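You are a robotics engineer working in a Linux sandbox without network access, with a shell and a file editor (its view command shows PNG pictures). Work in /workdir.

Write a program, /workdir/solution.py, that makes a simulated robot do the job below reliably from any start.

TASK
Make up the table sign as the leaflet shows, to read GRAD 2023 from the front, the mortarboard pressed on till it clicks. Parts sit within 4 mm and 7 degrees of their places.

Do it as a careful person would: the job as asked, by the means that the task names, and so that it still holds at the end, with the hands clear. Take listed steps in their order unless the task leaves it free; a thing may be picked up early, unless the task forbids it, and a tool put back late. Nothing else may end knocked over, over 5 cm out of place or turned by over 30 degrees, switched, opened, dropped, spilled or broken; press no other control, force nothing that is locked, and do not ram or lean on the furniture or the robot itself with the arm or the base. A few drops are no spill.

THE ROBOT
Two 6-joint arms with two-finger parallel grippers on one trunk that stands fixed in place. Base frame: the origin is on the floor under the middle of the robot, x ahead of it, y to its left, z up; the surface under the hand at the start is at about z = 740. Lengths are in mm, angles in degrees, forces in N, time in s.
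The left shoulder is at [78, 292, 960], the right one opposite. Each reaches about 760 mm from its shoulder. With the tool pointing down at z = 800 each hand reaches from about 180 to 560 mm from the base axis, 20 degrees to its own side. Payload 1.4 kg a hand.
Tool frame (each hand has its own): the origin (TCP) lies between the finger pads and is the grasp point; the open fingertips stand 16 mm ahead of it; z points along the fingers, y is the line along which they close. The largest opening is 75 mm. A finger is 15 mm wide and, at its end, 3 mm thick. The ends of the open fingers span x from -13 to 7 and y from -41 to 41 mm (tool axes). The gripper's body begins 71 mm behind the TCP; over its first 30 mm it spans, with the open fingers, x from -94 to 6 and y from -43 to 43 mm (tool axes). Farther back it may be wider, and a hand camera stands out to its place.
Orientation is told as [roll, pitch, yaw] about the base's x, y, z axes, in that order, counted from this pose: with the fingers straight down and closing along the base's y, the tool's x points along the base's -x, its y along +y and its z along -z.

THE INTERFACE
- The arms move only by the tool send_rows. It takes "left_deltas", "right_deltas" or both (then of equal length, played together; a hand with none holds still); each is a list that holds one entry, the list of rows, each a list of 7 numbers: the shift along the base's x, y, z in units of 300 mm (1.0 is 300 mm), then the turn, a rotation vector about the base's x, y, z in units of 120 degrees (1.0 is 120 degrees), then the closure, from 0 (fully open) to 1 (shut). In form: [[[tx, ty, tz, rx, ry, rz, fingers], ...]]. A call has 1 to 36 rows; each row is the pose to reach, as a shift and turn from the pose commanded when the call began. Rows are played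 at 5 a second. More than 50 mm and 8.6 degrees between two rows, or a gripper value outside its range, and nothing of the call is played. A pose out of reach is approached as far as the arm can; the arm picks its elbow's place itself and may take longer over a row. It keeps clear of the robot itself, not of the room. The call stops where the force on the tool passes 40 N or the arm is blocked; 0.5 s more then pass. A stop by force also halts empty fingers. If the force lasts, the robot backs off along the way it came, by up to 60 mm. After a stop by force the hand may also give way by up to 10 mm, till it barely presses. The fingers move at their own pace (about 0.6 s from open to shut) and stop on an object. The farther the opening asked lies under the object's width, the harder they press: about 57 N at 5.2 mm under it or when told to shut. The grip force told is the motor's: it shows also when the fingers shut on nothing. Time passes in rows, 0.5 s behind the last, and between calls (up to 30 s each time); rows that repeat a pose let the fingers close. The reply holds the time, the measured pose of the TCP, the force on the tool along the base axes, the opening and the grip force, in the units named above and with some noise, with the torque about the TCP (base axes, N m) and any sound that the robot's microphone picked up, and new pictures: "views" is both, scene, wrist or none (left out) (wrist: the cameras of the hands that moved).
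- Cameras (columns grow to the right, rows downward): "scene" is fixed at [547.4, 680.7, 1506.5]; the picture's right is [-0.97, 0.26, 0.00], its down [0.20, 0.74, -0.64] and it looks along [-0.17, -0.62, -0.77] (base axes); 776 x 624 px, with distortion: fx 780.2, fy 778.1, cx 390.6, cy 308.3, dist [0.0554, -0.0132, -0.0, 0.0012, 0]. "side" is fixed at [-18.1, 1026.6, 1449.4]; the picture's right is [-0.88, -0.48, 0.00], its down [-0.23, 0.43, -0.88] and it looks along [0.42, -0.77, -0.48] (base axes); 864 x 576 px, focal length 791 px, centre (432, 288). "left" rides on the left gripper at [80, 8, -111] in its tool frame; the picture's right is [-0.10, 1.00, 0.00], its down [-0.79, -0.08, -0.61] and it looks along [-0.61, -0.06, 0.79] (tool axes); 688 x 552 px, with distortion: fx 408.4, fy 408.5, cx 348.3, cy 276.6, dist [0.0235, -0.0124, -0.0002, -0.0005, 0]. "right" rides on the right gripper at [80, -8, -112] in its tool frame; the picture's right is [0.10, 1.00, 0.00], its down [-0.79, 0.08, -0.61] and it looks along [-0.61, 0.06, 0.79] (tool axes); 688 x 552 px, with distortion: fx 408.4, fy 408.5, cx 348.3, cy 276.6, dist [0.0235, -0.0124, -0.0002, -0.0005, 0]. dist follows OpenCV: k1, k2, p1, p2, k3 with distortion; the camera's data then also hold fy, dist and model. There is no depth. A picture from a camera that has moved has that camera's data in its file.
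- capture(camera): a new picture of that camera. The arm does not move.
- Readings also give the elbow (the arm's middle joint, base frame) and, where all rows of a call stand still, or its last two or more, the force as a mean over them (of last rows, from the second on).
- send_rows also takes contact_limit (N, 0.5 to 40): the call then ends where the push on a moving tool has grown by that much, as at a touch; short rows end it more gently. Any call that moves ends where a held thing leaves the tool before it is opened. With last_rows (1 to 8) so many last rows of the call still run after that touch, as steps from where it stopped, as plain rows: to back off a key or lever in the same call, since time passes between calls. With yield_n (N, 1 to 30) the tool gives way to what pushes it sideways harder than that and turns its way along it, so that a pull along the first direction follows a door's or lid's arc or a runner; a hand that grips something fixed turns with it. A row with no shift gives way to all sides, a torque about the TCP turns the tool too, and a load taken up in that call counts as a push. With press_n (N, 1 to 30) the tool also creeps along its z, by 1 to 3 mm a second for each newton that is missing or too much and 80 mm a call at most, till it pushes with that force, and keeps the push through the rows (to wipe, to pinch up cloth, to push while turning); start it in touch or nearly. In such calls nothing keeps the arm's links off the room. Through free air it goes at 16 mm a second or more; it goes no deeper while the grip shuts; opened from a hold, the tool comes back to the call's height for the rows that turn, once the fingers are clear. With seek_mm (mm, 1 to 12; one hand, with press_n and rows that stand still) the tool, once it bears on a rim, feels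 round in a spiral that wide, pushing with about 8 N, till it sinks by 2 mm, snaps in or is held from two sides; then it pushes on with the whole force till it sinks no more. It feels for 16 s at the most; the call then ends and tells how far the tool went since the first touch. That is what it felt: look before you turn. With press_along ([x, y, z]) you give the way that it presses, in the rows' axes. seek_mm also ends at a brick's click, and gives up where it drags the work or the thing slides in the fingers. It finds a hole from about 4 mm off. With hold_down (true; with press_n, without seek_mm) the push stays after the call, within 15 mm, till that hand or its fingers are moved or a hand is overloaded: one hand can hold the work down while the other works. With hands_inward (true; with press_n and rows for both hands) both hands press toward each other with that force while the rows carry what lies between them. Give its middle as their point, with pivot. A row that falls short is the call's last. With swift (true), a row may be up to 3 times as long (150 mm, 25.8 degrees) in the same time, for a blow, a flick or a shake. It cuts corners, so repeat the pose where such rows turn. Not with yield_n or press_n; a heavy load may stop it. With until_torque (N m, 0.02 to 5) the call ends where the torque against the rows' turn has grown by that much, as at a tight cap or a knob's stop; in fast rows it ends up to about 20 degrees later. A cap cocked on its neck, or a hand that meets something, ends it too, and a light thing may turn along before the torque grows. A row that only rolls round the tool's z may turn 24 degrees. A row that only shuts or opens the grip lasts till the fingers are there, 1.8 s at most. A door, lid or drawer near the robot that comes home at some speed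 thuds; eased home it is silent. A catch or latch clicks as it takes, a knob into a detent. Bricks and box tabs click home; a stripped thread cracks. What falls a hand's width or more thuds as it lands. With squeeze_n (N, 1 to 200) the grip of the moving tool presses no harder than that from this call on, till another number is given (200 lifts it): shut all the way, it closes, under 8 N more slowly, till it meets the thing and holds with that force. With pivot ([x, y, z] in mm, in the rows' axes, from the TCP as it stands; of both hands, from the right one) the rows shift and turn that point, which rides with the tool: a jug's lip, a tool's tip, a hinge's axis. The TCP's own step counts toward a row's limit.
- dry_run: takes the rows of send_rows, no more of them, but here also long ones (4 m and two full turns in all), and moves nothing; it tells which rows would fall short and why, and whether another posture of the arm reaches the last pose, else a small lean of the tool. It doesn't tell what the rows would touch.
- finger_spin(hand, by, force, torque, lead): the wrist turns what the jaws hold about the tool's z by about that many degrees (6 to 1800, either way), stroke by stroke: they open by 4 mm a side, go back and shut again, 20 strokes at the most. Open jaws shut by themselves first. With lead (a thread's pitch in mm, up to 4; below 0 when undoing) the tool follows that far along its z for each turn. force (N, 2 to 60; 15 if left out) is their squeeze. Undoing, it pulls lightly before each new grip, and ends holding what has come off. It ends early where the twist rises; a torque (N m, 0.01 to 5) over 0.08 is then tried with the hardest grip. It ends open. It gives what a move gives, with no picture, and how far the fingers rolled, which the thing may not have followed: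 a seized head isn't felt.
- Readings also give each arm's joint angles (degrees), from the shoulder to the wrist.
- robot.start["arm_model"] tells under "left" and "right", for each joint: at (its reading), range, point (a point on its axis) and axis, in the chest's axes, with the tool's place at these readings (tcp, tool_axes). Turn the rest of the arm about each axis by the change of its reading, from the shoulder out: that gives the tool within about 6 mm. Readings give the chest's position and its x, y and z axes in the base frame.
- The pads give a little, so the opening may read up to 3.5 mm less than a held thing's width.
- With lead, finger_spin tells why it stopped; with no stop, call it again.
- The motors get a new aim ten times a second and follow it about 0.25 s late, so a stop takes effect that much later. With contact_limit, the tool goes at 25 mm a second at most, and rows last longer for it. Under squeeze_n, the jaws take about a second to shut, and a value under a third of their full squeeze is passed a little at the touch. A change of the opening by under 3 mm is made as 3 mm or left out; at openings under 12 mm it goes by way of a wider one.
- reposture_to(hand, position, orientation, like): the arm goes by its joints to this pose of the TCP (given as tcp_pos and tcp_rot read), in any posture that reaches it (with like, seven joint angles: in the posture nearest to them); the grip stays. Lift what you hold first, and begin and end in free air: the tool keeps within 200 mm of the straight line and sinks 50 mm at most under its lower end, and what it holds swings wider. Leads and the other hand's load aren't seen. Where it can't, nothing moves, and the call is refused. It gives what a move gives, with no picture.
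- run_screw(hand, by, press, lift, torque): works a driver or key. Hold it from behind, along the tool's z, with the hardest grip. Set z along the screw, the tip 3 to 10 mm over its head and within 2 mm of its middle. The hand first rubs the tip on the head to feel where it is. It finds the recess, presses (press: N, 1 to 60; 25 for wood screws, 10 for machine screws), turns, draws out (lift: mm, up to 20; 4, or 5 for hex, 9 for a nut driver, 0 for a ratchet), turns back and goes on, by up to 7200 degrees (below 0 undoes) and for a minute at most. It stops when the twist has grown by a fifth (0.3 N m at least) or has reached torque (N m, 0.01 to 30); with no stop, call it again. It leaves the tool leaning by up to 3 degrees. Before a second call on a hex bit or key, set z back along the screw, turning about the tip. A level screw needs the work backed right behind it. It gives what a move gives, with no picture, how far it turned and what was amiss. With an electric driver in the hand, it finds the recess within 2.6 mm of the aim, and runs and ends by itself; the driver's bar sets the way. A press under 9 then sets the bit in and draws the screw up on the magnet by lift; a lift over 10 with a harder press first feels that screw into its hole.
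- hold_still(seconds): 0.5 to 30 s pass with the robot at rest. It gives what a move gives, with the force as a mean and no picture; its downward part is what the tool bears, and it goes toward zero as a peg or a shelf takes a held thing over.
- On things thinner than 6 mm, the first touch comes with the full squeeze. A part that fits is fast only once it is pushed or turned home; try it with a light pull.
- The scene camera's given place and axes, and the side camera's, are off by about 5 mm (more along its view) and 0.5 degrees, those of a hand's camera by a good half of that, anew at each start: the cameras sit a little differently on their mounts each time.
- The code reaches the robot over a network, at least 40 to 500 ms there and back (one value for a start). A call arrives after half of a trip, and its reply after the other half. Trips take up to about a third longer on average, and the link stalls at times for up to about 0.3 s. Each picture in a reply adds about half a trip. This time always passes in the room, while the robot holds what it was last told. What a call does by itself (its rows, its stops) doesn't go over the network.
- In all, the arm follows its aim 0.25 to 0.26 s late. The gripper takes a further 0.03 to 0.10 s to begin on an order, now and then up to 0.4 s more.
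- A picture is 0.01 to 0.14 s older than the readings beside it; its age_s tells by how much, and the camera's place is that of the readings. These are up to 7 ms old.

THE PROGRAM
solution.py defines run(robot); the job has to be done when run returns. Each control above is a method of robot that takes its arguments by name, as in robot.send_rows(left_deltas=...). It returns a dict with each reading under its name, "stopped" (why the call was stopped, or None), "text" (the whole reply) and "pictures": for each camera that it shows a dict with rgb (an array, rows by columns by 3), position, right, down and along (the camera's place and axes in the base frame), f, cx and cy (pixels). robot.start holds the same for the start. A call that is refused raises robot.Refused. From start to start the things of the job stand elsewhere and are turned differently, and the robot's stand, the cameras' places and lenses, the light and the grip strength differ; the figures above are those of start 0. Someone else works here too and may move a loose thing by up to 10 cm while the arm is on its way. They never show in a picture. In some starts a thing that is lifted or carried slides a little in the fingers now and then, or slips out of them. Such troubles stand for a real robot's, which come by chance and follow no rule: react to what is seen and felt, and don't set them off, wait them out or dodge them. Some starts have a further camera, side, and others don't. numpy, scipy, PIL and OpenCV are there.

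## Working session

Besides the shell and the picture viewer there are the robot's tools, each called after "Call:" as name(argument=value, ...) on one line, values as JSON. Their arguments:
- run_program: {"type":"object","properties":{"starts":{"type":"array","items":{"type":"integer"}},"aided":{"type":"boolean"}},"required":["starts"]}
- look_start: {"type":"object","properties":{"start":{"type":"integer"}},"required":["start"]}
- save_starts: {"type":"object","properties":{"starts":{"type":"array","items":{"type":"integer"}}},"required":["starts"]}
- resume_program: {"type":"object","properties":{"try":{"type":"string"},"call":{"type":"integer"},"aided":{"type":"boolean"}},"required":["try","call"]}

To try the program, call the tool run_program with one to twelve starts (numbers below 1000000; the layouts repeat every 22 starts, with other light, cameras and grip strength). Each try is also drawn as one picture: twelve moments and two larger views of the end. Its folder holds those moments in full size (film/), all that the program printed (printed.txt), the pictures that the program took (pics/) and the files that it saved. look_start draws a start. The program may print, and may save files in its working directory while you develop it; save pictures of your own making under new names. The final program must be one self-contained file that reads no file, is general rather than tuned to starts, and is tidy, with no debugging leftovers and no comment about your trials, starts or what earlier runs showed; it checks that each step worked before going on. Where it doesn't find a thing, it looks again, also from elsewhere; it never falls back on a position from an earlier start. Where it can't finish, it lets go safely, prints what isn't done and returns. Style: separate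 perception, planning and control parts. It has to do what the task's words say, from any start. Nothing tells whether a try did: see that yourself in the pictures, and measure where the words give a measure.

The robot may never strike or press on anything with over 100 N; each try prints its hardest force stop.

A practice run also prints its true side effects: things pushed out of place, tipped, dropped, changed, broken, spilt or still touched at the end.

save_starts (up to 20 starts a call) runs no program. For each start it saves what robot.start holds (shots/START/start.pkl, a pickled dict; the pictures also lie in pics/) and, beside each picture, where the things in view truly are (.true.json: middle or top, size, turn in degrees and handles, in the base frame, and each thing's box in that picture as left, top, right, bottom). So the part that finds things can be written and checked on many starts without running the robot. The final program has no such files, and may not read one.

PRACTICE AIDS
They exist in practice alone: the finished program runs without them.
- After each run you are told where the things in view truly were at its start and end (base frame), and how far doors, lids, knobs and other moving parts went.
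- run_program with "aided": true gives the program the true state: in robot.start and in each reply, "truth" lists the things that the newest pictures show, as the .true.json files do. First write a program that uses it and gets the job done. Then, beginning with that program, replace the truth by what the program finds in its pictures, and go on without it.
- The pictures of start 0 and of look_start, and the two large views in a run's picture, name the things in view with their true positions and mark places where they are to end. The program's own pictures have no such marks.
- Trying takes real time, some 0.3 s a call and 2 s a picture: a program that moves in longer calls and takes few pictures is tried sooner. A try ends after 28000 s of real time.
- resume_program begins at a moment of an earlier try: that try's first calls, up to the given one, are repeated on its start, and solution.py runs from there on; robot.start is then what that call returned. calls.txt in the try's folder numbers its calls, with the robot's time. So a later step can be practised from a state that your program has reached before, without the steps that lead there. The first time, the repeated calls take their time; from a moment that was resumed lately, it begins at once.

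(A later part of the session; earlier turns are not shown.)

```bash
cd /workdir && cat src/g_plans.py
```

```text
# ======================================================================================
# Planning: the moves of the job
# ======================================================================================

HOVER = 55.0
LEAST_ROOM = 4.0
LEAST_GAP = 1.5
STAND_OFF = 50.0
DROP = 2.0
FIRM_PUSH = 25.0

Reach = collections.namedtuple("Reach", "merit hand grasp")
Handover = collections.namedtuple("Handover", "merit q grasp")
Place = collections.namedtuple("Place", "merit pose tool leads_on")
Pull = collections.namedtuple("Pull", "merit reach way")
Slide = collections.namedtuple("Slide", "merit reach goal in_the_way")


def best_first(options):
    return sorted(options, key=lambda option: -option.merit)


def nominal_room(hand, tools):
    return joint_room(joint_angles(hand, tools))


def room_to_come_down(hand, tools):
    return np.minimum(nominal_room(hand, tools), nominal_room(hand, shift(z=HOVER) @ tools))


def reach_merits(room, cost):
    return np.where(room > LEAST_ROOM, np.minimum(room, 20) - cost, -np.inf)


def sign_at(T, steps):
    """The bodies of the plinth at a pose, with the parts of so many steps in their seats."""
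    return [(shape_of("plinth"), T)] + [(shape_of(kind), T @ seat) for kind, seat in SEATS[:steps]]


def sweep(start, goal):
    """The poses through which a thing passes as it slides to a goal."""
    distance, angle = apart(goal, start)
    shares = np.linspace(0, 1, int(max(distance / 20, angle / 6)) + 2)
    return np.array([between(start, goal, share) for share in shares])


def grasp_gaps(bodies, T, grasps):
    """The clearance of each grasp on a thing at T, as the hand comes down on it."""
    gaps = np.zeros(len(grasps))
    for opening in {grasp.opening for grasp in grasps}:
        which = [i for i, grasp in enumerate(grasps) if grasp.opening == opening]
        tools = np.array([shift(z=z) @ T @ grasps[i].local for i in which for z in (0, 18, 45)])
        gaps[which] = gripper_gaps(bodies, tools, opening).reshape(-1, 3).min(1)
    return gaps


@functools.lru_cache(None)
def free_seating_grasps(step):
    """The seating grasps for a step that keep clear of the sign as it stands by then."""
    kind, seat = SEATS[step]
    grasps = seating_grasps(kind)
    gaps = grasp_gaps(sign_at(np.eye(4), step), seat, grasps)
    return [grasp for grasp, gap in zip(grasps, gaps) if gap > 3]


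@functools.lru_cache(None)
def meeting_poses(hand):
    """Easy poses of a tool in the room between the arms, with their joint readings."""
    random = np.random.default_rng(1)
    tools = np.tile(np.eye(4), (80000, 1, 1))
    tools[:, :3, :3] = Rotation.from_quat(random.standard_normal((len(tools), 4))).as_matrix()
    tools[:, :3, 3] = random.uniform((260, -300, 820), (580, 300, 980), (len(tools), 3))
    qs = joint_angles(hand, tools)
    easy = (joint_room(qs) > 12) & (tools[:, 2, 2] < 0.1)
    return tools[easy], qs[easy]


class Planner:
    """Chooses grasps, handovers, places and viewpoints for the world as it is believed to be."""

    def __init__(self, world):
        self.world, self.arms, self.random = world, world.arms, np.random.default_rng(2)
        # How much chance is mixed into the merits, so that what keeps failing is tried another way.
        self.unrest = 0.0

    def _shaken(self, merits):
        return self.random.normal(merits, self.unrest)

    def load(self, hand):
        part = self.world.held(hand)
        return part and Load(part.shape, part.local)

    def space(self, hand, opening):
        """The room that a hand has now. Till the plinth is found, it may stand anywhere."""
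        bodies = (self.world.bodies([self.world.held(hand)])
                  + swollen(self.arms[other(hand)].bodies(), ARM_BERTH))
        if not self.world.plinth.known:
            top = TABLE_Z + self.world.whole("plinth").high[2]
            bodies.append(block((*TABLE_AREA[0], 0), (*TABLE_AREA[1], top)))
        return Space(self.arms[hand], bodies, opening, self.load(hand))

    def route(self, hand, q, opening):
        if not joint_room(q) > 0:
            return None
        return self.space(hand, opening).route(q, self.random)

    def room_below(self, hand):
        """How far a hand can go straight down with what it holds."""
        arm, drops = self.arms[hand], np.arange(0, 400, 2.0)
        qs = arm.angles(np.array([shift(z=-drop) @ arm.pose for drop in drops]))
        free = joint_room(qs) > 0
        space = Space(arm, self.world.bodies([self.world.held(hand)]), arm.opening, self.load(hand))
        free[free] = space.gaps(qs[free]) > DROP
        return drops[max(free.argmin() - 1, 0)]

    # ----- Grasps

    def reaches(self, shape, T, grasps, bodies, hands=HANDS, leeway=0.0):
        """The ways, best first, in which a hand can come down on a thing at T among some bodies."""
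        tools = T @ np.array([grasp.local for grasp in grasps])
        found = []
        for hand in hands:
            arm = self.arms[hand]
            low, high = (arm.angles(shift(z=z) @ tools) for z in (0, HOVER))
            room = np.minimum(joint_room(low), joint_room(high)) + leeway
            easy = room > LEAST_ROOM
            if easy.any():
                gaps = np.minimum(*(link_gaps(bodies, arm.frames(q[easy])) for q in (low, high)))
                room[easy] = np.minimum(room[easy], LEAST_ROOM + gaps + leeway)
            found += [Reach(merit, hand, grasp) for grasp, merit
                      in zip(grasps, reach_merits(room, [grasp.cost for grasp in grasps]))
                      if merit > -np.inf]
        gaps = grasp_gaps([(shape, T)] + FIXTURES, T, [reach.grasp for reach in found])
        found = [reach for reach, gap in zip(found, gaps) if gap > LEAST_GAP]
        gaps = grasp_gaps(bodies, T, [reach.grasp for reach in found])
        return best_first(reach._replace(merit=self._shaken(reach.merit + min(gap, 10)))
                          for reach, gap in zip(found, gaps) if gap > LEAST_GAP)

    def picks(self, part):
        return self.reaches(part.shape, part.pose, picking_grasps(part.kind),
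                            self.world.bodies([part]))

    def widened(self, part, reach):
        """A reach with the fingers wide open, if there is room for that."""
        wide = reach.grasp._replace(opening=min(reach.grasp.width + 22, FULL_OPENING))
        roomy = self.reaches(part.shape, part.pose, [wide], swollen(self.world.bodies([part]), 2),
                             [reach.hand], leeway=2.5)
        return roomy[0] if roomy else reach

    def still_free(self, thing, planned, reach):
        """Whether a reach that was planned for a thing at one pose does for it as it lies now."""
        return (thing.known and is_near(thing.pose, planned, 25, 15)
                and bool(self.reaches(thing.shape, thing.pose, [reach.grasp],
                                      self.world.bodies([thing]), [reach.hand], leeway=2.5)))

    def can_seat(self, step, hand, grasp):
        """Whether a hand can set the part that it holds in its seat without a new grasp."""
        closing = X if KINDS[step] == "cap" else Y
        return (abs(grasp.local[:3, 1] @ closing) > 0.9
                and bool(self.seatings(step, self.world.plinth.pose, [grasp], [hand])))

    def seatings(self, step, plinth, grasps=None, hands=HANDS):
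        """The ways to set the part of a step in its seat, with the plinth at a pose."""
        kind, seat = SEATS[step]
        bodies = sign_at(plinth, step) + self.world.bodies(self.world.things)
        found = self.reaches(shape_of(kind), plinth @ seat, grasps or free_seating_grasps(step),
                             bodies, hands)
        return [reach for reach in found if kind != "cap" or self._can_press(reach, plinth @ seat)]

    def _can_press(self, reach, T):
        """Whether the aim that presses a part at T home keeps to the joints' range and off the
        robot's body."""
        hand, grasp = reach.hand, reach.grasp
        q = self.arms[hand].angles(T @ grasp.local)
        q = q + joint_leads(hand, q, inverse(grasp.local)[:3, 3], -FIRM_PUSH * Z)
        return (joint_room(q) > 0
                and gripper_gaps(FIXTURES[1:], tool_pose(hand, q[None]), grasp.width)[0] > -8)

    @staticmethod
    def deliveries(kind, picks, seatings):
        """The picks, best first, that lead to a seating at once or by way of the other hand."""
        found = []
        for pick in picks:
            direct = [seating.merit + 10 for seating in seatings
                      if seating.hand == pick.hand and seating.grasp is pick.grasp]
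            far_from_top = (pick.grasp.local[2, 2] > 0.6 if kind == "cap" else
                            apply(pick.grasp.local, 9 * Z)[2] < 2 * FOOT)
            passed = [seating.merit for seating in seatings
                      if seating.hand != pick.hand and far_from_top]
            if direct + passed:
                found.append(pick._replace(merit=pick.merit + max(direct + passed)))
        return best_first(found)

    def delivery(self, part, step):
        """The best pick from which a part gets to its seat, or None."""
        seatings = self.seatings(step, self.world.plinth.pose)
        found = []
        for pick in self.deliveries(part.kind, self.picks(part), seatings)[:16]:
            if any(s.hand == pick.hand and s.grasp is pick.grasp for s in seatings):
                return pick
            handover = self.handover(part, pick.hand, pick.grasp, seatings)
            if handover is not None:
                found.append(pick._replace(merit=pick.merit + handover.merit))
            if len(found) == 5:
                break
        return max(found, key=lambda pick: pick.merit, default=None)

    # ----- Passing a part from hand to hand

    def handover(self, part, giver, held, seatings):
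        """The best way for the other hand to take a part over with a seating grasp, or None."""
        taker = other(giver)
        bodies = self.world.bodies([part])
        tools, qs = meeting_poses(giver)
        poses = tools @ inverse(held.local)
        middles = apply(poses, part.shape.centre[None])
        below = middles * (1, 1, 0) + (TABLE_Z + 20) * Z
        large = self.world.bodies(self.world.parts) + FIXTURES[1:]
        safety = 0.2 * gaps_to(large, below, 40.0) - 0.04 * (middles[:, 0, 2] - TABLE_Z)
        found = []
        for seating in [seating for seating in seatings if seating.hand == taker][:5]:
            grasp = seating.grasp
            way_in = np.array([grasp.local @ shift(z=-back) for back in (0, 15, 30, STAND_OFF)])
            if gripper_gaps([(gripper_shape(held.opening), held.local)], way_in,
                            grasp.opening).min() < 8:
                continue
            taking = joint_angles(taker, poses @ grasp.local)
            room = np.minimum(joint_room(qs), joint_room(taking))
            travel = abs(qs - PARKED).sum(1) + abs(np.nan_to_num(taking) - PARKED).sum(1)
            merits = self._shaken(np.minimum(room, 25) + safety - 0.01 * travel + seating.merit)
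            order = np.argsort(-np.where(room > 10, merits, -np.inf))[:min(60, np.sum(room > 10))]
            for chunk in np.array_split(order, 4) if len(order) >= 4 else ():
                i = next((i for i in chunk[self._can_meet(
                    giver, tools[chunk], held, poses[chunk] @ grasp.local, grasp, bodies)]), None)
                if i is not None:
                    found.append(Handover(merits[i], self.arms[giver].angles(tools[i]), grasp))
                    break
        return max(found, key=lambda handover: handover.merit, default=None)

    def _can_meet(self, giver, giving, held, taking, grasp, bodies):
        """Which pairs of tool poses leave both hands room to come and go."""
        free = np.ones(len(giving), bool)
        for hand, tools, opening in ((giver, giving, held.opening),
                                     (other(giver), taking, grasp.opening)):
            parked = swollen(self.arms[other(hand)].bodies(PARKED), ARM_BERTH + 10)
            space = Space(self.arms[hand], bodies + parked, opening)
            for back in (0, STAND_OFF):
                qs = self.arms[hand].angles(tools @ shift(z=-back))
                free &= joint_room(qs) > 6
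                if free.any():
                    free[free] = space.gaps(qs[free]) > 25
        return free

    # ----- Setting a part down in a better place

    def resting_place(self, part, step, hand, grasp, slide=None):
        """The best place to lay a part that is held with this grasp, or None.

        If it can't be laid flat, it is set down at a tilt and left to settle.
        """
        fallback = None
        for tilt in (0, 20, -20, 40, -40, 60, -60):
            as_if = grasp._replace(local=grasp.local @ shift(z=9) @ rot_y(tilt) @ shift(z=-9))
            place = self._flat_place(part, step, hand, as_if, slide)
            if place is not None:
                lowest = part.shape.lowest(place.tool @ inverse(grasp.local))
                place = place._replace(merit=place.merit - abs(tilt),
                                       tool=shift(z=max(TABLE_Z - lowest, 0) + DROP) @ place.tool)
                if place.leads_on and abs(tilt) < 45:
                    return place
                fallback = fallback or place
        return fallback

    def _flat_place(self, part, step, hand, grasp, slide):
        plinth = self.world.plinth.pose
        way = sweep(plinth, slide.goal) if slide else [plinth]
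        loose = self.world.bodies([part, self.world.plinth])
        taken = loose + [(self.world.plinth.shape, T) for T in way] + FIXTURES[1:]
        spots = lattice((250, -450, 0), (610, 450, 0), 30)
        free = gaps_to(taken, spots[:, None] + (TABLE_Z + 8) * Z, part.shape.radius)
        spots, free = spots[free > 12], free[free > 12]
        turns = np.array([part.shape.resting(rot_z(angle) @ rest) for rest in part.shape.rests
                          if (rest @ grasp.local)[2, 2] < -0.5 for angle in range(0, 360, 20)])
        if not len(turns):
            return None
        poses = np.tile(turns, (len(spots), 1, 1))
        poses[:, :3, 3] += np.repeat(spots, len(turns), axis=0)
        room = room_to_come_down(hand, poses @ grasp.local)
        merits = (reach_merits(room - 4, 0) + 0.2 * np.repeat(np.minimum(free, 40), len(turns))
                  - 0.01 * np.linalg.norm(poses[:, :3, 3] - part.pose[:3, 3], axis=1)
                  - apply(poses, part.shape.centre[None])[:, 0, 2] + TABLE_Z + 4)
        poses, merits = poses[merits > -np.inf], merits[merits > -np.inf]
        if not len(poses):
            return None

        seatings = self.seatings(step, way[-1])
        grasps = [g for g in picking_grasps(part.kind) if (turns @ g.local)[:, 2, 2].min() < -0.6]
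        onward = self.deliveries(part.kind, [Reach(-g.cost, h, g) for g in grasps for h in HANDS],
                                 seatings)
        stopover = -100 - 0.1 * np.linalg.norm(poses[:, :2, 3] - (350, 0), axis=1)
        merits = merits + np.max([stopover] + [pick.merit + reach_merits(
            nominal_room(pick.hand, poses @ pick.grasp.local) - 4, 0) for pick in onward[:40]], 0)
        order = np.argsort(-merits)
        fallback = None
        for i in np.r_[order[:10], order[10:600:10]]:
            if self.reaches(part.shape, shift(z=DROP) @ poses[i], [grasp],
                            self.world.bodies([part]), [hand]):
                picks = self.reaches(part.shape, poses[i], grasps, loose + sign_at(way[-1], step))
                place = Place(merits[i], poses[i], poses[i] @ grasp.local,
                              bool(self.deliveries(part.kind, picks, seatings)))
                if place.leads_on:
                    return place
                fallback = fallback or place
        return fallback

    def relocation(self, part, step, slide=None):
        """The best pick for laying a part in a better place, or None."""
        picks = self.picks(part)
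        found = []
        for pick in picks[:3] + picks[3::max(len(picks) // 12, 1)]:
            place = self.resting_place(part, step, pick.hand, pick.grasp, slide)
            if place is not None:
                found.append(pick._replace(merit=pick.merit + place.merit + 100 * place.leads_on))
            if sum(pick.merit > 100 for pick in found) == 3:
                break
        return max(found, key=lambda pick: pick.merit, default=None)

    # ----- Drawing a part that no hand can take into the open

    def pull(self, part):
        """The best stroke with shut fingertips, in a hole of a part or behind it, or None."""
        ways, found = self._ways_out(part), []
        for spot in hooking_spots(part.shape, part.pose):
            strokes = best_first(filter(None, (self._stroke(part, spot, way) for way in ways)))
            reaches = strokes and self.reaches(part.shape, part.pose, hooks(part.pose, spot),
                                               self.world.bodies())
            found += itertools.islice(
                (Pull(stroke.merit + reach.merit, reach, stroke.way)
                 for stroke, reach in itertools.product(strokes, reaches[:4])
                 if self._can_stroke(part, reach, stroke.way)), 1)
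        return max(found, key=lambda pull: pull.merit, default=None)

    def _ways_out(self, part):
        """The shifts that bring a part nearer to a hand, or give it more room."""
        shape, bodies, ways = part.shape, self.world.bodies([part]), []
        for length, angle in itertools.product((30, 60, 100), range(0, 360, 20)):
            way = apply(rot_z(angle), length * X)
            poses = sweep(part.pose, shift(*way) @ part.pose)
            gaps = gaps_to(bodies + FIXTURES[1:], apply(poses, shape.hull))
            far = np.linalg.norm(abs(apply(poses, shape.centre[None])[:, 0, :2]) - (400, 220), axis=1)
            ease = 0.2 * np.minimum(gaps, 40) - 0.15 * far
            if gaps.min() > min(gaps[0] - 1, 10):
                free = bool(self.reaches(shape, poses[-1], picking_grasps(part.kind), bodies))
                ways.append(Pull(ease[-1] - ease[0] + 25 * free, None, way))
        return [way for way in ways if way.merit > 1]

    @staticmethod
    def _stroke(part, spot, pull):
        """The stroke from a spot that moves a part a given way, or None if it would miss it."""
        ahead = np.arange(0, 26, 2.0)[:, None] * unit(pull.way)
        meets = part.shape.distance(apply(inverse(part.pose), spot + ahead)) < 0
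        aside = abs(np.cross(part.middle - spot, unit(pull.way))[2])
        leads = (spot + ahead[meets.argmax()] - part.middle) @ unit(pull.way) > aside / 2
        if not meets.any() or (aside > 0.3 * part.shape.radius and not leads):
            return None
        return Pull(pull.merit - 0.3 * aside, None, pull.way + 0.5 * ahead[meets.argmax()])

    def _can_stroke(self, part, reach, way):
        arm, start = self.arms[reach.hand], shift(z=-HOOK_SINK) @ part.pose @ reach.grasp.local
        qs = arm.angles(sweep(start, shift(*way) @ start))
        return (joint_room(qs).min() > LEAST_ROOM - 1
                and Space(arm, self.world.bodies([part]), 0).gaps(qs).min() > 0)

    # ----- Sliding the plinth to where the hands reach all its seats

    @staticmethod
    def seat_merits(poses, step):
        """How well each hand reaches a step's seat, for a stack of poses of the plinth."""
        merits = {hand: np.full(len(poses), -np.inf) for hand in HANDS}
        for grasp in free_seating_grasps(step):
            tools = poses @ SEATS[step][1] @ grasp.local
            cramped = tools[:, 0, 3] < 340
            cramped[cramped] = gripper_gaps(FIXTURES[1:], tools[cramped], grasp.opening) < 12
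            for hand in HANDS:
                room = room_to_come_down(hand, tools) - 3 - 90 * cramped
                merits[hand] = np.maximum(merits[hand], reach_merits(room, 2 * grasp.cost))
        return merits

    def seats_in_reach(self, steps, plinth, spare=0.0):
        return all(max(self.seat_merits(plinth[None], step).values()) > spare
                   and self.seatings(step, plinth) for step in steps)

    def slide(self, parts):
        """The best move of the plinth, given the parts that are left by step, or None."""
        plinth, leaflet = self.world.plinth, self.world.bodies(self.world.things)
        now = plinth.pose
        places = lattice((330, -100, -60), (470, 100, 60), 20)
        goals = rot_z(places[:, 2] + heading(now[:, 0]))
        goals[:, :3, 3] = np.c_[places[:, :2], np.full(len(places), now[2, 3])]
        distances = np.linalg.norm(goals[:, :3, 3] - now[:3, 3], axis=1)
        merits = -0.02 * distances - 0.06 * abs(places[:, 2])
        merits -= 100 * (gaps_to(FIXTURES[1:] + leaflet, apply(goals, plinth.shape.hull)) < 30)
        picks = {step: self.reaches(part.shape, part.pose, picking_grasps(part.kind), leaflet)
                 for step, part in parts.items() if part.known}
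        for step in parts:
            by_hand = self.seat_merits(goals, step)
            either = np.maximum(*by_hand.values())
            takers = {other(pick.hand) for pick in picks.get(step, ()) if pick.merit > 15}
            merits = merits + 0.4 * np.max([either - 12] + [by_hand[hand] for hand in takers], 0)

        reaches = self.reaches(plinth.shape, now, sliding_grasps(), self.world.bodies([plinth]))
        holds = [merit + reach_merits(nominal_room(hand, goals @ grasp.local) - 4, 0)
                 for merit, hand, grasp in reaches]
        holds = np.reshape(holds, (-1, len(goals)))
        merits += 0.3 * (holds.max(0, initial=-np.inf) - 45)
        bother = {step: 4 if self.picks(parts[step]) else 40 for step in picks}
        best = Slide(-np.inf, None, None, None)
        for i in np.argsort(-merits)[:min(np.sum(merits > -50), 150)]:
            way, reach = sweep(now, goals[i]), reaches[holds[:, i].argmax()]
            if merits[i] > best.merit and self._can_slide(reach, way):
                in_the_way = [step for step in picks
                              if self._in_the_way(parts[step], step, picks[step], way)]
                merit = merits[i] - sum(bother[step] for step in in_the_way)
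                if merit > best.merit and self.seats_in_reach(parts, goals[i], 3):
                    best = Slide(merit, reach, goals[i], in_the_way)
        return best if best.reach else None

    def _can_slide(self, reach, way):
        plinth, arm = self.world.plinth, self.arms[reach.hand]
        fixed = self.world.bodies(self.world.things)
        gaps = gaps_to(fixed + FIXTURES[1:], apply(way, plinth.shape.hull))
        qs = arm.angles(way @ reach.grasp.local)
        return (gaps.min() > min(gaps[0] - 1, 25) and joint_room(qs).min() > LEAST_ROOM
                and Space(arm, fixed, reach.grasp.opening).gaps(qs).min() > 25)

    def _in_the_way(self, part, step, picks, way):
        """Whether the plinth would run into a part, or the sign would hem it in."""
        gaps = gaps_to([(self.world.plinth.shape, np.eye(4))],
                       apply(inverse(way) @ part.pose, part.shape.hull))
        grasps = [pick.grasp for pick in picks[:12]]
        return (gaps.min() < min(gaps[0] - 1, 20)
                or not np.any(grasp_gaps(sign_at(way[-1], step), part.pose, grasps) > 8))

    # ----- Viewpoints

    def viewpoints(self, hand, target, distance, facing=None, watched=None):
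        """Joint readings, best first, from which a hand's camera sees a point well.

        With facing, the point lies on a flat thing with that normal, to be seen from either side.
        """
        arm, count = self.arms[hand], 6000
        mount = self.world.cameras[hand].local
        yaw, pitch, roll = self.random.uniform((-150, -30, -50), (150, 65, 50), (count, 3)).T
        tools = rot_z(yaw) @ rot_y(-pitch) @ rot_x(roll) @ DOWN
        spots = self.random.uniform((-0.3, -0.4, 1), (0.3, -0.18, 1), (count, 3))
        depths = self.random.uniform(0.9, 1.9, count)
        spots = apply(mount, spots * distance * depths[:, None])
        tools[:, :3, 3] = target - (tools[:, :3, :3] @ spots[..., None])[..., 0]
        eyes = apply(tools, mount[None, :3, 3])[:, 0]
        sights = unit(eyes - target)
        qs = joint_angles(hand, tools)
        merits = (reach_merits(joint_room(qs) - 4, 12 * depths)
                  - 0.02 * abs(np.nan_to_num(qs) - arm.q).sum(1))
        if facing is None:
            merits += 20 * np.minimum(sights[:, 2], 0.85)
        else:
            merits += 50 * np.minimum(abs(sights @ facing), 0.7) - 20 * abs(sights[:, 2] - 0.5)
            merits[abs(sights @ facing) < 0.35] = -np.inf
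        merits[tools[:, 2, 3] < TABLE_Z + 80] = -np.inf
        order = np.argsort(-merits)[:np.sum(merits > -np.inf)]
        screens = filled(self.world.bodies([watched])) + self.arms[other(hand)].bodies()
        lines = target + np.linspace(0.15, 0.9, 16)[:, None] * (eyes[order] - target)[:, None]
        order = order[gaps_to(screens, lines) > 10]
        space = self.space(hand, FULL_OPENING)
        for first in range(0, len(order), 50):
            qs = arm.angles(tools[order[first:first + 50]])
            qs = qs[joint_room(qs) > LEAST_ROOM]
            yield from qs[space.gaps(qs) > 32] if len(qs) else ()
```

```bash
cd /workdir && sed -n 328,382p src/e_world.py; cat dev/build.py; cat dev/hooks.py; cat dev/lg.sh; cat dev/sm.py
```

```text
        shares = {thing: self.share_in_view(picture, thing) for thing in things
                  if thing.parent is None and self._vagueness(picture, thing) > VAGUE}
        before = best = self.filter.save()
        most = 0.0
        for anchor in sorted(shares, key=shares.get, reverse=True):
            score = shares[anchor] > 0.4 and self._refit(picture, anchor, False)
            if score:
                votes = [-1 if self._is_gone(picture, thing) else 1 for thing in things
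                         if thing is not anchor and self.share_in_view(picture, thing) > 0.6]
                support = sum(votes) + 4 * (score - 0.68)
                if support > most:
                    most, best = support, self.filter.save()
                self.filter.restore(before)
                if len(votes) > 1 and min(votes) > 0:
                    break
        self.filter.restore(best)

    def _lacks_paint(self, picture, part):
        """Whether a seated part's place is in view and doesn't have its colour."""
        points, share = self._in_view(picture, part)
        if share < 0.6:
            return False
        bright, yellow = picture.tones_at(points[None], 1.0)[0].T
        painted = {GOLD: yellow > 0.3, WHITE: bright + yellow > -0.9, BLACK: bright < -0.2}
        return painted[part.colour].mean() < 0.25

    def _vagueness(self, picture, thing):
        """How far a thing may lie beside its place as the camera sees it."""
        covariance = self.filter.predict(thing, self.cameras[picture.camera])[1]
        return np.sqrt(covariance[0, 0] + covariance[1, 1])

    def _look_for(self, picture, thing, within):
        """How like a thing the picture is near its place, and where it shows the thing's middle."""
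        back = inverse(self.cameras[picture.camera].pose)
        shape = self.whole(thing.kind)
        patch = Patch(picture, apply(back @ thing.pose, shape.centre), shape.radius + within,
                      shape.grain, back[:3, 2], self._screens(picture, self.with_parts(thing)))
        likeness, found = patch.match(shape, back @ thing.pose)
        return likeness, found - patch.centre, patch.axes[:, :2]

    def _is_gone(self, picture, thing):
        likeness, offset, _ = self._look_for(picture, thing, 10)
        return likeness < GOOD_LIKENESS - 0.1 or np.linalg.norm(offset) > 12

    def _narrowed(self, picture, thing, T, covariance):
        """A vague pose and its covariance, once the thing's look is matched in the picture."""
        likeness, offset, axes = self._look_for(picture, thing, 45)
        if likeness < GOOD_LIKENESS:
            return T, covariance
        H = axes.T @ lever(T[:3, :3] @ thing.shape.centre)[:3]
        noise = thing.shape.grain ** 2 * np.eye(2)
        gain = covariance @ H.T @ np.linalg.inv(H @ covariance @ H.T + noise)
        return nudged(T, gain @ axes.T @ offset), covariance - gain @ H @ covariance

    def _find_tassel(self, picture, cap):
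"""build.py [d|x] [snap=RUN:CALL] [exp=FILE] [code lines...]"""
import glob,sys,base64,zlib
s=''.join(open(f).read() for f in sorted(glob.glob('/workdir/src/*.py')))
if len(sys.argv)>1:
    s+=f"\nDRAW={'d' in sys.argv[1]}\nJOBSTEPS='survey glance start_afresh come_down watch_face move_plinth relocate lay_down hand_over seat show insert inspect give_up'.split()\n"
    for a in sys.argv[2:]:
        if a.startswith('snap='):
            r,c=a[5:].split(':');s+=f"SNAP={base64.b64encode(zlib.compress(open(f'/workdir/runs/{r}/s{int(c):04d}.pkl','rb').read()))!r}\nSNAP_CALL={c}\n"
        elif a.startswith('exp='): s+=f"EXPERIMENT={open(a[4:]).read()!r}\n"
        else: s+=a+'\n'
    s+=open('/workdir/dev/hooks.py').read()
open('/workdir/solution.py','w').write(s);compile(s,'s','exec')


# ---- DEV HOOKS
import time as _time, pickle as _pickle, traceback as _tb
np.set_printoptions(precision=1,suppress=True,linewidth=250)
_KIND={'sign plinth':'plinth','mortarboard':'cap','g-shaped letter':'G','r-shaped letter':'R','a-shaped letter':'A','d-shaped letter':'D','two-shaped numeral':'2','zero-shaped numeral':'0','three-shaped numeral':'3'}
_S={'n':0,'pic':0,'clock':0,'moves':[],'calls':0}
_log=open('log.txt','w')
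def _p(*a): print(f"[{_S['calls']} {_S['clock']:.0f}]",*a,file=_log,flush=True)
def _draw(world,pic,scale=1.25,gamma=0.7):
    im=(255*(pic.rgb[...,::-1]/255.)**gamma).astype(np.uint8)
    im=cv2.resize(im,None,fx=scale,fy=scale,interpolation=cv2.INTER_CUBIC)
    back=inverse(world.cameras[pic.camera].pose)
    for t in world.things:
        if not t.known: continue
        T=back@t.pose;o=visible_outline(pic,t.shape,T,world._screens(pic,[t]))
        if len(o.points)==0: continue
        px,n,_=project_outline(pic,o,T);off,w=nearest_edges(pic,px,n,1.5)
        for p,ok in zip(px[::2],((w>0)&(abs(off)<0.8))[::2]): cv2.circle(im,tuple(np.round(((p+0.5)*scale-0.5)*16).astype(int)),10,(0,255,0) if ok else (0,0,255),-1,cv2.LINE_AA,4)
    return im[::-1,::-1] if pic.camera in HANDS else im
def _wrap(cls,name,post=None,pre=None):
    f=getattr(cls,name)
    def g(self,*a,**k):
        c=pre(self,*a,**k) if pre else None
        r=f(self,*a,**k)
        if post: post(self,r,c,*a,**k)
        return r
    setattr(cls,name,g)
def _rel(w,t):
    if not t.known: return '?'
    if t is w.plinth or t.parent is None: return f"{t.middle}@{heading(t.pose[:,0]):.0f}"
    T=inverse(w.plinth.pose)@t.pose if w.plinth.known else t.pose
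    s=min((s for k,s in SEATS if k==t.kind),key=lambda s:apart(s,T)[0]);d=difference(T,s)
    return f"seat{d}" if np.linalg.norm(d[:3])<70 else f"held{difference(t.local,_S.get('l0',t.local))}"
def _obs(w,r,c,pic,first=()):
    _S['pic']+=1
    lost=[t.kind for t in w.things if c[0][t] and not t.known];new=[t.kind for t in w.things if not c[0][t] and t.known]
    _p('   pic',_S['pic'],pic.camera,' '.join(f"{t.kind[:2]}{'*' if t in first else ''}:{s:.2f}" for t,s in r.items()),'| MISS' if any(t not in r for t in first) else '',('LOST',lost) if lost else '',('NEW',new) if new else '',' '.join(t.kind+_rel(w,t) for t in first if t is not w.plinth or len(first)==1),f"{_time.process_time()-c[1]:.1f}s")
    if DRAW: cv2.imwrite(f"o{_S['pic']:03d}_{pic.camera}.jpg",_draw(w,pic),[1,80])
_wrap(World,'observe',_obs,lambda w,*a,**k:({t:t.known for t in w.things},_time.process_time()))
_wrap(Arm,'take',lambda a,r,c,reply:setattr(a,'force',np.array(reply[a.hand+'_force'])))
_wrap(World,'attach',lambda w,r,c,part,*a:_S.update(l0=part.local))
_wrap(World,'confirm',lambda w,r,c,pic,t:_p('   confirm',t.kind,r))
def _gl(rig,r,c,hand,T,*a,**k):
    arm=rig.arms[hand];_p('   glide',hand[0],f"{apart(c,T)[0]:.1f} err",difference(arm.pose,T),'F',arm.force,'w',arm.opening)
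_wrap(Rig,'glide',_gl,lambda rig,hand,*a,**k:rig.arms[hand].pose)
_wrap(Rig,'travel',lambda rig,r,c,hand,q,*a:_p('   travel',hand[0],q.round(),'err',(rig.arms[hand].q-q).round(2).tolist(),rig.arms[hand].pose[:3,3]))
_wrap(Rig,'grip',lambda rig,r,c,hand,w:_p('   grip',hand[0],w,rig.arms[hand].opening,r,'moved',difference(rig.arms[hand].pose,c)),lambda rig,hand,w:rig.arms[hand].pose)
_wrap(Rig,'press',lambda rig,r,c,hand,*a,**k:_p('   press',hand[0],a,k,'moved',difference(rig.arms[hand].pose,c),'F',rig.arms[hand].force),lambda rig,hand,*a,**k:rig.arms[hand].pose)
_wrap(Rig,'wiggle',lambda rig,r,c,hand,*a,**k:_p('   wiggle',hand[0],'moved',difference(rig.arms[hand].pose,c),'F',rig.arms[hand].force),lambda rig,hand,*a,**k:rig.arms[hand].pose)
def _gname(g):
    L=g.local;p=apply(L,9*Z)
    return f"{'xyz'[np.argmax(abs(L[:3,1]))]}{p.round().astype(int).tolist()}z{L[:3,2].round(2).tolist()}c{np.sign(L[2,0]):+.0f}o{g.opening:.0f}"
def _nm(x):
    if isinstance(x,Thing): return x.kind
    if isinstance(x,Reach): return f"{x.hand} {_gname(x.grasp)} m{x.merit:.0f}"
    if isinstance(x,Handover): return f"{_gname(x.grasp)} m{x.merit:.0f}"
    if isinstance(x,Pull): return f'{x.way} {_nm(x.reach)}'
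    if isinstance(x,Slide): return f"goal {x.goal[:2,3]}@{heading(x.goal[:,0]):.0f} clear {x.in_the_way} {x.reach and _nm(x.reach)}"
    return str(x) if isinstance(x,(int,str)) else ''
for _n in JOBSTEPS:
    if hasattr(Job,_n): _wrap(Job,_n,None,lambda job,*a,_n=_n,**k:_p(_n.upper(),*map(_nm,a)))
_wrap(Planner,'slide',lambda pl,r,c,*a,**k:_p('SLIDE',r and _nm(r)))
_wrap(Planner,'pull',lambda pl,r,c,*a,**k:_p('PULLPLAN',r and _nm(r)))
_wrap(World,'find_leaflet',lambda w,r,c,*a:_p('leaflet',w.leaflet.known and (w.leaflet.pose[:2,3],heading(w.leaflet.pose[:,0]))))
class _Robot:
    def __init__(s,robot): s.r=robot;s.start=robot.start;s.Refused=robot.Refused
    def __getattr__(s,name):
        def f(**k):
            if _S['calls']>globals().get('CALL_CAP',1000) or _time.process_time()>globals().get('CPU_CAP',420): raise KeyboardInterrupt('dev cap')
            r=getattr(s.r,name)(**k);_S['calls']+=1;_S['clock']=r.get('clock',_S['clock'])
            extra=[l for l in r.get('text','').split('\n') if l.split(':')[0] not in r or 'sound' in l]
            if name!='capture' and (r.get('stopped') or any(w in r['text'].lower() for w in ('sound','click','thud','short','felt','sank'))): _p('   !!',name,r.get('stopped'),[l for l in r['text'].split('\n') if not l.startswith(('left','right','chest','clock'))][:6])
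            if name!='capture': _S['moves'].append((name,k,{a:b for a,b in r.items() if a not in('pictures','text')},dict(_S['job'].rig.aims) if 'job' in _S else None))
            return r
        return f
_print=print
def print(*a,**k):
    _print(*a,**k)
    if 'file' not in k: _p('PRINT',*a)
    import sys
    if 'file' not in k and sys.exc_info()[0] not in (None,Trouble): _p(_tb.format_exc())
def _begin(job):
    _S.update(job=job)
_wrap(Job,'run',None,_begin)
_run=run
def run(robot):
    t0=_time.process_time()
    try: _run(_Robot(robot))
    except BaseException: _print(_tb.format_exc()[-600:]);_p(_tb.format_exc())
    _print(f"calls {_S['calls']} pics {_S['pic']} clock {_S['clock']:.0f} cpu {_time.process_time()-t0:.0f}")
    _pickle.dump(_S['moves'],open('moves.pkl','wb'))
def _owners(job):
    w=job.world;return list(w.arms.values())+w.things+[w.leaflet]+list(w.cameras.values())
def _snap(job,name):
    o=_owners(job);r=job.rig
    st=[{k:(o.index(v) if k=='parent' and v is not None else v) for k,v in x.__dict__.items() if k!='shape'} for x in o]
    _pickle.dump((st,job.world.filter.covariance,{k:getattr(r,k) for k in('aims','aim_is_exact','openings','widths','clicked')},job.grasp and tuple(job.grasp),list(job.world.cameras),_S['pic']),open(f"s{_S['calls']:04d}.pkl",'wb'))
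for _n in ('advance','hand_over','seat','insert','pick','lay_down'): _wrap(Job,_n,None,lambda job,*a,_n=_n,**k:_snap(job,_n))
if globals().get('SNAP'):
    import base64 as _b64,zlib as _z
    _init=Job.__init__
    def _restore(job,robot):
        st,cov,rig,grasp,cams,npic=_pickle.loads(_z.decompress(_b64.b64decode(SNAP)))
        robot.start=dict(robot.start,pictures={c:robot.r.capture(camera=c)['pictures'][c] for c in cams})
        global CAMERAS;keep=CAMERAS;CAMERAS=cams
        _init(job,robot);o=_owners(job);CAMERAS=keep
        for x,d in zip(o,st): x.__dict__.update({k:(o[v] if k=='parent' and v is not None else v) for k,v in d.items()})
        for t in job.world.things: t.witnesses=set(t.witnesses)
        job.world.filter.covariance=cov;job.rig.__dict__.update(rig);job.grasp=grasp and Grasp(*grasp);_S.update(pic=npic,calls=SNAP_CALL+len(cams),job=job)
        for t,d in zip(o,st):
            if isinstance(t,Thing) and t.in_hand and 'hold' not in d: t.hold=job.grasp.local
        job.start=dict(robot.start);job.world.find_leaflet=lambda *a:None
    Job.__init__=_restore
if globals().get('EXPERIMENT'): exec(EXPERIMENT)
#!/bin/bash
# usage: lg.sh run from_call to_call
awk -v a=$2 -v b=$3 '{n=substr($1,2)+0} /^\[/ && n>=a && n<=b' /workdir/runs/$1/log.txt | sed -E 's/ (G|R|A|D|2|0|3|ca):0\.[0-9]+//g; s/ err \[[-0-9., ]+\] \[/ [/; s/  +/ /g; s/\[ /[/g' | grep -v 'travel . \[-20. -5' | cut -c1-${4:-170}
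import sys,re,glob
for r in sys.argv[1:]:
  for d in sorted(glob.glob(f'/workdir/runs/{r}*')):
    out=[]
    for l in open(d+'/log.txt'):
        m=re.match(r'\[(\d+) \d+\]\s+(\S+)\s*(.*)',l)
        if not m: continue
        c,k,rest=m.groups()
        if k=='SEAT': out.append(f" {rest.split()[0]}@{c}")
        elif k=='INSERT': out.append('.')
        elif k=='wiggle': out.append('w')
        elif k in('RELOCATE','LAY_DOWN'): out.append(f" {k[:3].lower()}({rest.split()[0]})")
        elif k=='SLIDE': out.append(' slide')
        elif k=='PRINT': out.append(f" <{c}:{rest.replace('Trouble: ','')}>")
        elif k=='pic' and 'LOST' in rest: out.append(f" lost{c}{re.search(r'LOST., (.*?])',rest).group(1)}")
        elif k=='!!': out.append(f' !!{c}')
    print(d.split('/')[-1],''.join(out)[:1500])
```

```bash
cd /workdir && ls runs | tail -20; grep -n "" runs/040_start293/printed.txt | sed -n 1,5p | cut -c1-200; wc -l runs/040_start293/printed.txt; grep -n "Trouble" runs/040_start293/printed.txt | cut -c1-200
```

```text
038_start284
039_start285
039_start286
039_start287
039_start288
039_start289
039_start290
039_start291
039_start292
039_start293
039_start294
039_start295
039_start296
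040_start286
040_start293
040_start296
041_start10
041_start14
041_start18
041_start5
1:Trouble: the right hand is held up
2:Trouble: the 2 isn't where it should be
3:Trouble: the 2 isn't where it should be
4:Trouble: the 2 isn't where it should be
5:Trouble: the left hand is held up
19 runs/040_start293/printed.txt
1:Trouble: the right hand is held up
2:Trouble: the 2 isn't where it should be
3:Trouble: the 2 isn't where it should be
4:Trouble: the 2 isn't where it should be
5:Trouble: the left hand is held up
6:Trouble: the 3 slipped from the left hand
7:Trouble: the 3 isn't where it was
8:Trouble: the 3 isn't where it was
9:Trouble: the 3 isn't where it was
10:Trouble: the 3 isn't where it was
11:Trouble: the 3 isn't where it was
12:Trouble: the 3 isn't where it was
13:Trouble: the 3 isn't where it was
14:Trouble: the 3 isn't where it was
15:Trouble: the 3 isn't where it was
16:Trouble: the 3 isn't where it was
17:Trouble: the 3 isn't where it was
```

```bash
cd /workdir && dev/lg.sh 040_start293 455 640 200 | head -150
```

```text
[455 821] grip r 36.0 35.1 True moved [0.1 0.4 0.3 0.2 0.1 0.2]
[456 823] glide r 55.0 err [0.3 0.4 -3.2 0.2 0.4 -0.1] F [0.6 -0.4 -2.6] w 35.1
[457 823] pic 178 right | MISS 3held[0. 0. 0. 0. 0. 0.] 0.0s
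[457 823] HAND_OVER 3 y[-4, 0, 48]z[-0.5, -0.0, -0.87]c-1o30 m41
[458 831] travel r [51. 78. 63. -45. 82. -72.] [515.6 244.2 829.8]
[459 831] pic 179 right | MISS 3held[0. 0. 0. 0. 0. 0.] 0.1s
[461 838] travel l [-24. 60. 65. 77. 44. 78.] [505.7 335.9 868. ]
[462 838] pic 180 left 3*:0.62 3held[-1.3 -0.2 -1.6 0.2 0. 0.2] 0.1s
[463 838] pic 181 right | MISS 3held[-1.3 -0.2 -1.6 0.2 0. 0.2] 0.1s
[464 840] glide l 19.9 err [-0.1 2.5 -2.5 -0.1 0.3 0.4] F [3.5 2. -0.2] w 30.3
[465 842] glide l 3.5 err [-0.6 -1.2 -0.8 -0. -0.1 -0. ] F [2.8 0.1 -0.8] w 30.3
[466 842] pic 182 left | MISS 3held[-1.3 -0.2 -1.6 0.2 0. 0.2] 0.1s
[467 844] glide l 26.5 err [1.2 -0. 1.1 0.2 -0.1 -0. ] F [3. 2.2 -1. ] w 30.3
[468 845] grip l 16.0 15.5 True moved [-0.3 -0.3 0.7 -0. 0. -0.1]
[470 849] glide r 50.0 err [-2. 4.4 1.8 0.3 -0.4 0.4] F [0.9 1.6 -2.4] w 58.1
[471 849] pic 183 right 3*:0.81 3held[-0.4 -0.2 0.5 -0.3 -0. 0.2] 0.1s
[472 849] pic 184 left 3*:0.66 3held[0.1 0.3 0.7 -0.1 0.3 0.2] 0.1s
[472 849] SEAT 3 7
[474 861] !! send_rows stopped in row 16 (left hand): the held thing left the tool; the commanded pose is now the measured one ['stopped in row 16 (left hand): the held thing left the tool; the comman
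[474 861] PRINT Trouble: the 3 slipped from the left hand
[474 861] SURVEY
[477 867] pic 185 scene pl:0.82 ('NEW', ['3']) 0.5s
[478 867] pic 186 left 0.0s
[479 867] pic 187 right pl:0.86 0.1s
[479 867] COME_DOWN 3 left y[-3, 0, 48]z[-0.34, -0.0, -0.94]c-1o38 m14
[480 874] travel l [31. 57. 49. 81. 74. -112.] [468.6 54.5 851.4]
[481 874] pic 188 scene pl:0.88 0.1s
[482 874] pic 189 left 3*:0.73 pl:0.90 3[469.5 51.1 772.4]@41 0.1s
[482 874] confirm 3 False
[482 874] PRINT Trouble: the 3 isn't where it was
[482 874] SURVEY
[484 880] pic 190 scene pl:0.82 ('NEW', ['3']) 0.5s
[485 880] pic 191 left 0.0s
[486 880] pic 192 right pl:0.96 0.1s
[486 880] COME_DOWN 3 left y[-3, 0, 48]z[-0.34, -0.0, -0.94]c-1o38 m12
[487 887] travel l [31. 57. 49. 82. 74. -113.] [468.1 51.7 850.4]
[488 887] pic 193 scene pl:0.89 0.1s
[489 887] pic 194 left 3*:0.67 pl:0.89 3[469.4 51.1 772.4]@41 0.1s
[489 887] confirm 3 False
[489 887] PRINT Trouble: the 3 isn't where it was
[489 887] START_AFRESH
[490 894] SURVEY
[491 894] pic 195 scene ('NEW', ['plinth', 'G', 'R', 'A', 'D', '2', '0', '2', '3', 'cap']) 2.4s
[492 894] pic 196 left 0.1s
[493 894] pic 197 right pl:0.93 0.2s
[493 894] GLANCE left plinth
[494 903] travel l [60. 36. 73. 51. 111. -92.] [396.9 -84.1 951.4]
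[495 903] pic 198 left pl:0.73 0.3s
[496 903] pic 199 scene pl:0.78 0.1s
[497 910] COME_DOWN 3 left y[-4, 0, 48]z[-0.5, -0.0, -0.87]c-1o38 m25
[498 914] travel l [37. 46. 69. 58. 122. 75.] [466.1 50.8 852.2]
[499 914] pic 200 scene 0.1s
[500 914] pic 201 left 3*:0.80 3[467.6 49.7 772.5]@-139 0.1s
[500 914] confirm 3 False
[500 914] PRINT Trouble: the 3 isn't where it was
[500 914] SURVEY
[502 920] pic 202 scene pl:0.81 ('NEW', ['3']) 0.5s
[503 920] pic 203 left 0.1s
[504 920] pic 204 right pl:0.93 0.1s
[504 920] COME_DOWN 3 left y[-3, 0, 48]z[-0.34, -0.0, -0.94]c-1o38 m20
[505 927] travel l [31. 56. 50. 81. 74. -112.] [470.3 51. 853.6]
[506 927] pic 205 scene pl:0.86 0.1s
[507 927] pic 206 left 3*:0.69 pl:0.90 3[467.8 49.8 772.4]@41 0.1s
[507 927] confirm 3 False
[507 927] PRINT Trouble: the 3 isn't where it was
[507 927] SURVEY
[509 933] pic 207 scene pl:0.83 ('NEW', ['3']) 0.5s
[510 933] pic 208 left 0.0s
[511 933] pic 209 right pl:0.94 0.1s
[511 933] COME_DOWN 3 left y[-3, 0, 48]z[-0.34, -0.0, -0.94]c-1o38 m10
[512 940] travel l [30. 56. 50. 81. 74. -113.] [466.2 52.4 850.4]
[513 940] pic 210 scene pl:0.86 0.1s
[514 940] pic 211 left 3*:0.78 pl:0.91 3[467.8 49.8 772.4]@41 0.1s
[514 940] confirm 3 False
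[514 940] PRINT Trouble: the 3 isn't where it was
[514 940] START_AFRESH
[515 947] SURVEY
[516 947] pic 212 scene ('NEW', ['plinth', 'G', 'R', 'A', 'D', '2', '0', '2', '3', 'cap']) 2.0s
[517 947] pic 213 left 0.1s
[518 947] pic 214 right pl:0.91 0.2s
[518 947] GLANCE left plinth
[519 954] travel l [36. 21. 100. 28. 78. 89.] [385.9 -38.2 939.5]
[520 954] pic 215 left pl:0.83 0.3s
[521 954] pic 216 scene 0.1s
[522 960] COME_DOWN 3 left y[-4, 0, 48]z[-0.5, -0.0, -0.87]c-1o38 m34
[523 964] travel l [38. 46. 69. 58. 122. 74.] [469.2 51.5 851.6]
[524 964] pic 217 scene 0.1s
[525 964] pic 218 left 3*:0.83 3[467.2 50.3 772.5]@-139 0.0s
[525 964] confirm 3 False
[525 964] PRINT Trouble: the 3 isn't where it was
[525 964] SURVEY
[527 970] pic 219 scene pl:0.83 ('NEW', ['3']) 0.5s
[528 970] pic 220 left 0.0s
[529 970] pic 221 right pl:0.86 0.1s
[529 970] COME_DOWN 3 left y[-3, 0, 48]z[-0.34, -0.0, -0.94]c-1o38 m9
[530 977] travel l [31. 57. 49. 82. 74. -113.] [466.4 52.8 851.9]
[531 977] pic 222 scene pl:0.86 0.1s
[532 977] pic 223 left 3*:0.67 pl:0.90 3[467.1 50.4 772.4]@41 0.1s
[532 977] confirm 3 False
[532 977] PRINT Trouble: the 3 isn't where it was
[532 977] SURVEY
[534 983] pic 224 scene pl:0.82 ('NEW', ['3']) 0.5s
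[535 983] pic 225 left 0.0s
[536 983] pic 226 right pl:0.92 0.1s
[536 983] COME_DOWN 3 left y[-3, 0, 48]z[-0.34, -0.0, -0.94]c-1o38 m14
[537 990] travel l [30. 57. 49. 82. 74. -113.] [468.9 51.9 852.7]
[538 990] pic 227 scene pl:0.89 0.1s
[539 990] pic 228 left 3*:0.66 pl:0.90 3[467.3 50.4 772.4]@41 0.1s
[539 990] confirm 3 False
[539 990] PRINT Trouble: the 3 isn't where it was
[539 990] START_AFRESH
[540 997] SURVEY
[541 997] pic 229 scene ('NEW', ['plinth', 'G', 'R', 'A', 'D', '2', '0', '2', '3', 'cap']) 2.0s
[542 997] pic 230 left 0.1s
[543 997] pic 231 right pl:0.91 0.2s
[543 997] GLANCE left plinth
[544 1006] travel l [57. 34. 78. 37. 111. -83.] [424.3 -84.1 952. ]
[545 1006] pic 232 left pl:0.76 0.5s
[546 1006] pic 233 scene pl:0.78 0.1s
[547 1012] COME_DOWN 3 left y[-3, 0, 48]z[-0.34, -0.0, -0.94]c-1o38 m3
[548 1018] travel l [30. 55. 51. 81. 74. -112.] [465.7 52.4 853.9]
[549 1018] pic 234 scene pl:0.77 0.1s
[550 1018] pic 235 left 3*:0.80 pl:0.89 3[467.8 49.5 772.4]@42 0.1s
[550 1018] confirm 3 False
[550 1018] PRINT Trouble: the 3 isn't where it was
[550 1018] SURVEY
[552 1025] pic 236 scene pl:0.82 ('NEW', ['3']) 0.5s
[553 1025] pic 237 left 0.1s
[554 1025] pic 238 right pl:0.93 0.1s
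[554 1025] COME_DOWN 3 left y[-3, 0, 48]z[-0.34, -0.0, -0.94]c-1o38 m10
[555 1032] travel l [30. 56. 49. 81. 74. -113.] [466.9 51.4 850.5]
[556 1032] pic 239 scene pl:0.84 0.1s
[557 1032] pic 240 left 3*:0.68 pl:0.90 3[467.5 49.9 772.4]@41 0.1s
[557 1032] confirm 3 False
[557 1032] PRINT Trouble: the 3 isn't where it was
[557 1032] SURVEY
[559 1038] pic 241 scene pl:0.82 ('NEW', ['3']) 0.5s
[560 1038] pic 242 left 0.0s
[561 1038] pic 243 right pl:0.93 0.1s
[561 1038] COME_DOWN 3 right y[-3, 0, 48]z[-0.34, -0.0, -0.94]c-1o38 m19
[563 1046] travel r [40. 61. 41. 60. 89. 2.] [471.5 50.5 854.1]
[564 1046] pic 244 scene pl:0.81 0.1s
[565 1046] pic 245 right 3*:0.84 3[467.9 50.2 772.5]@-139 0.1s
[565 1046] confirm 3 False
[565 1046] PRINT Trouble: the 3 isn't where it was
[565 1046] START_AFRESH
[566 1052] SURVEY
[567 1052] pic 246 scene ('NEW', ['plinth', 'G', 'R', 'A', 'D', '2', '0', '2', '3', 'cap']) 2.0s
[568 1052] pic 247 left 0.1s
[569 1052] pic 248 right pl:0.91 0.2s
```

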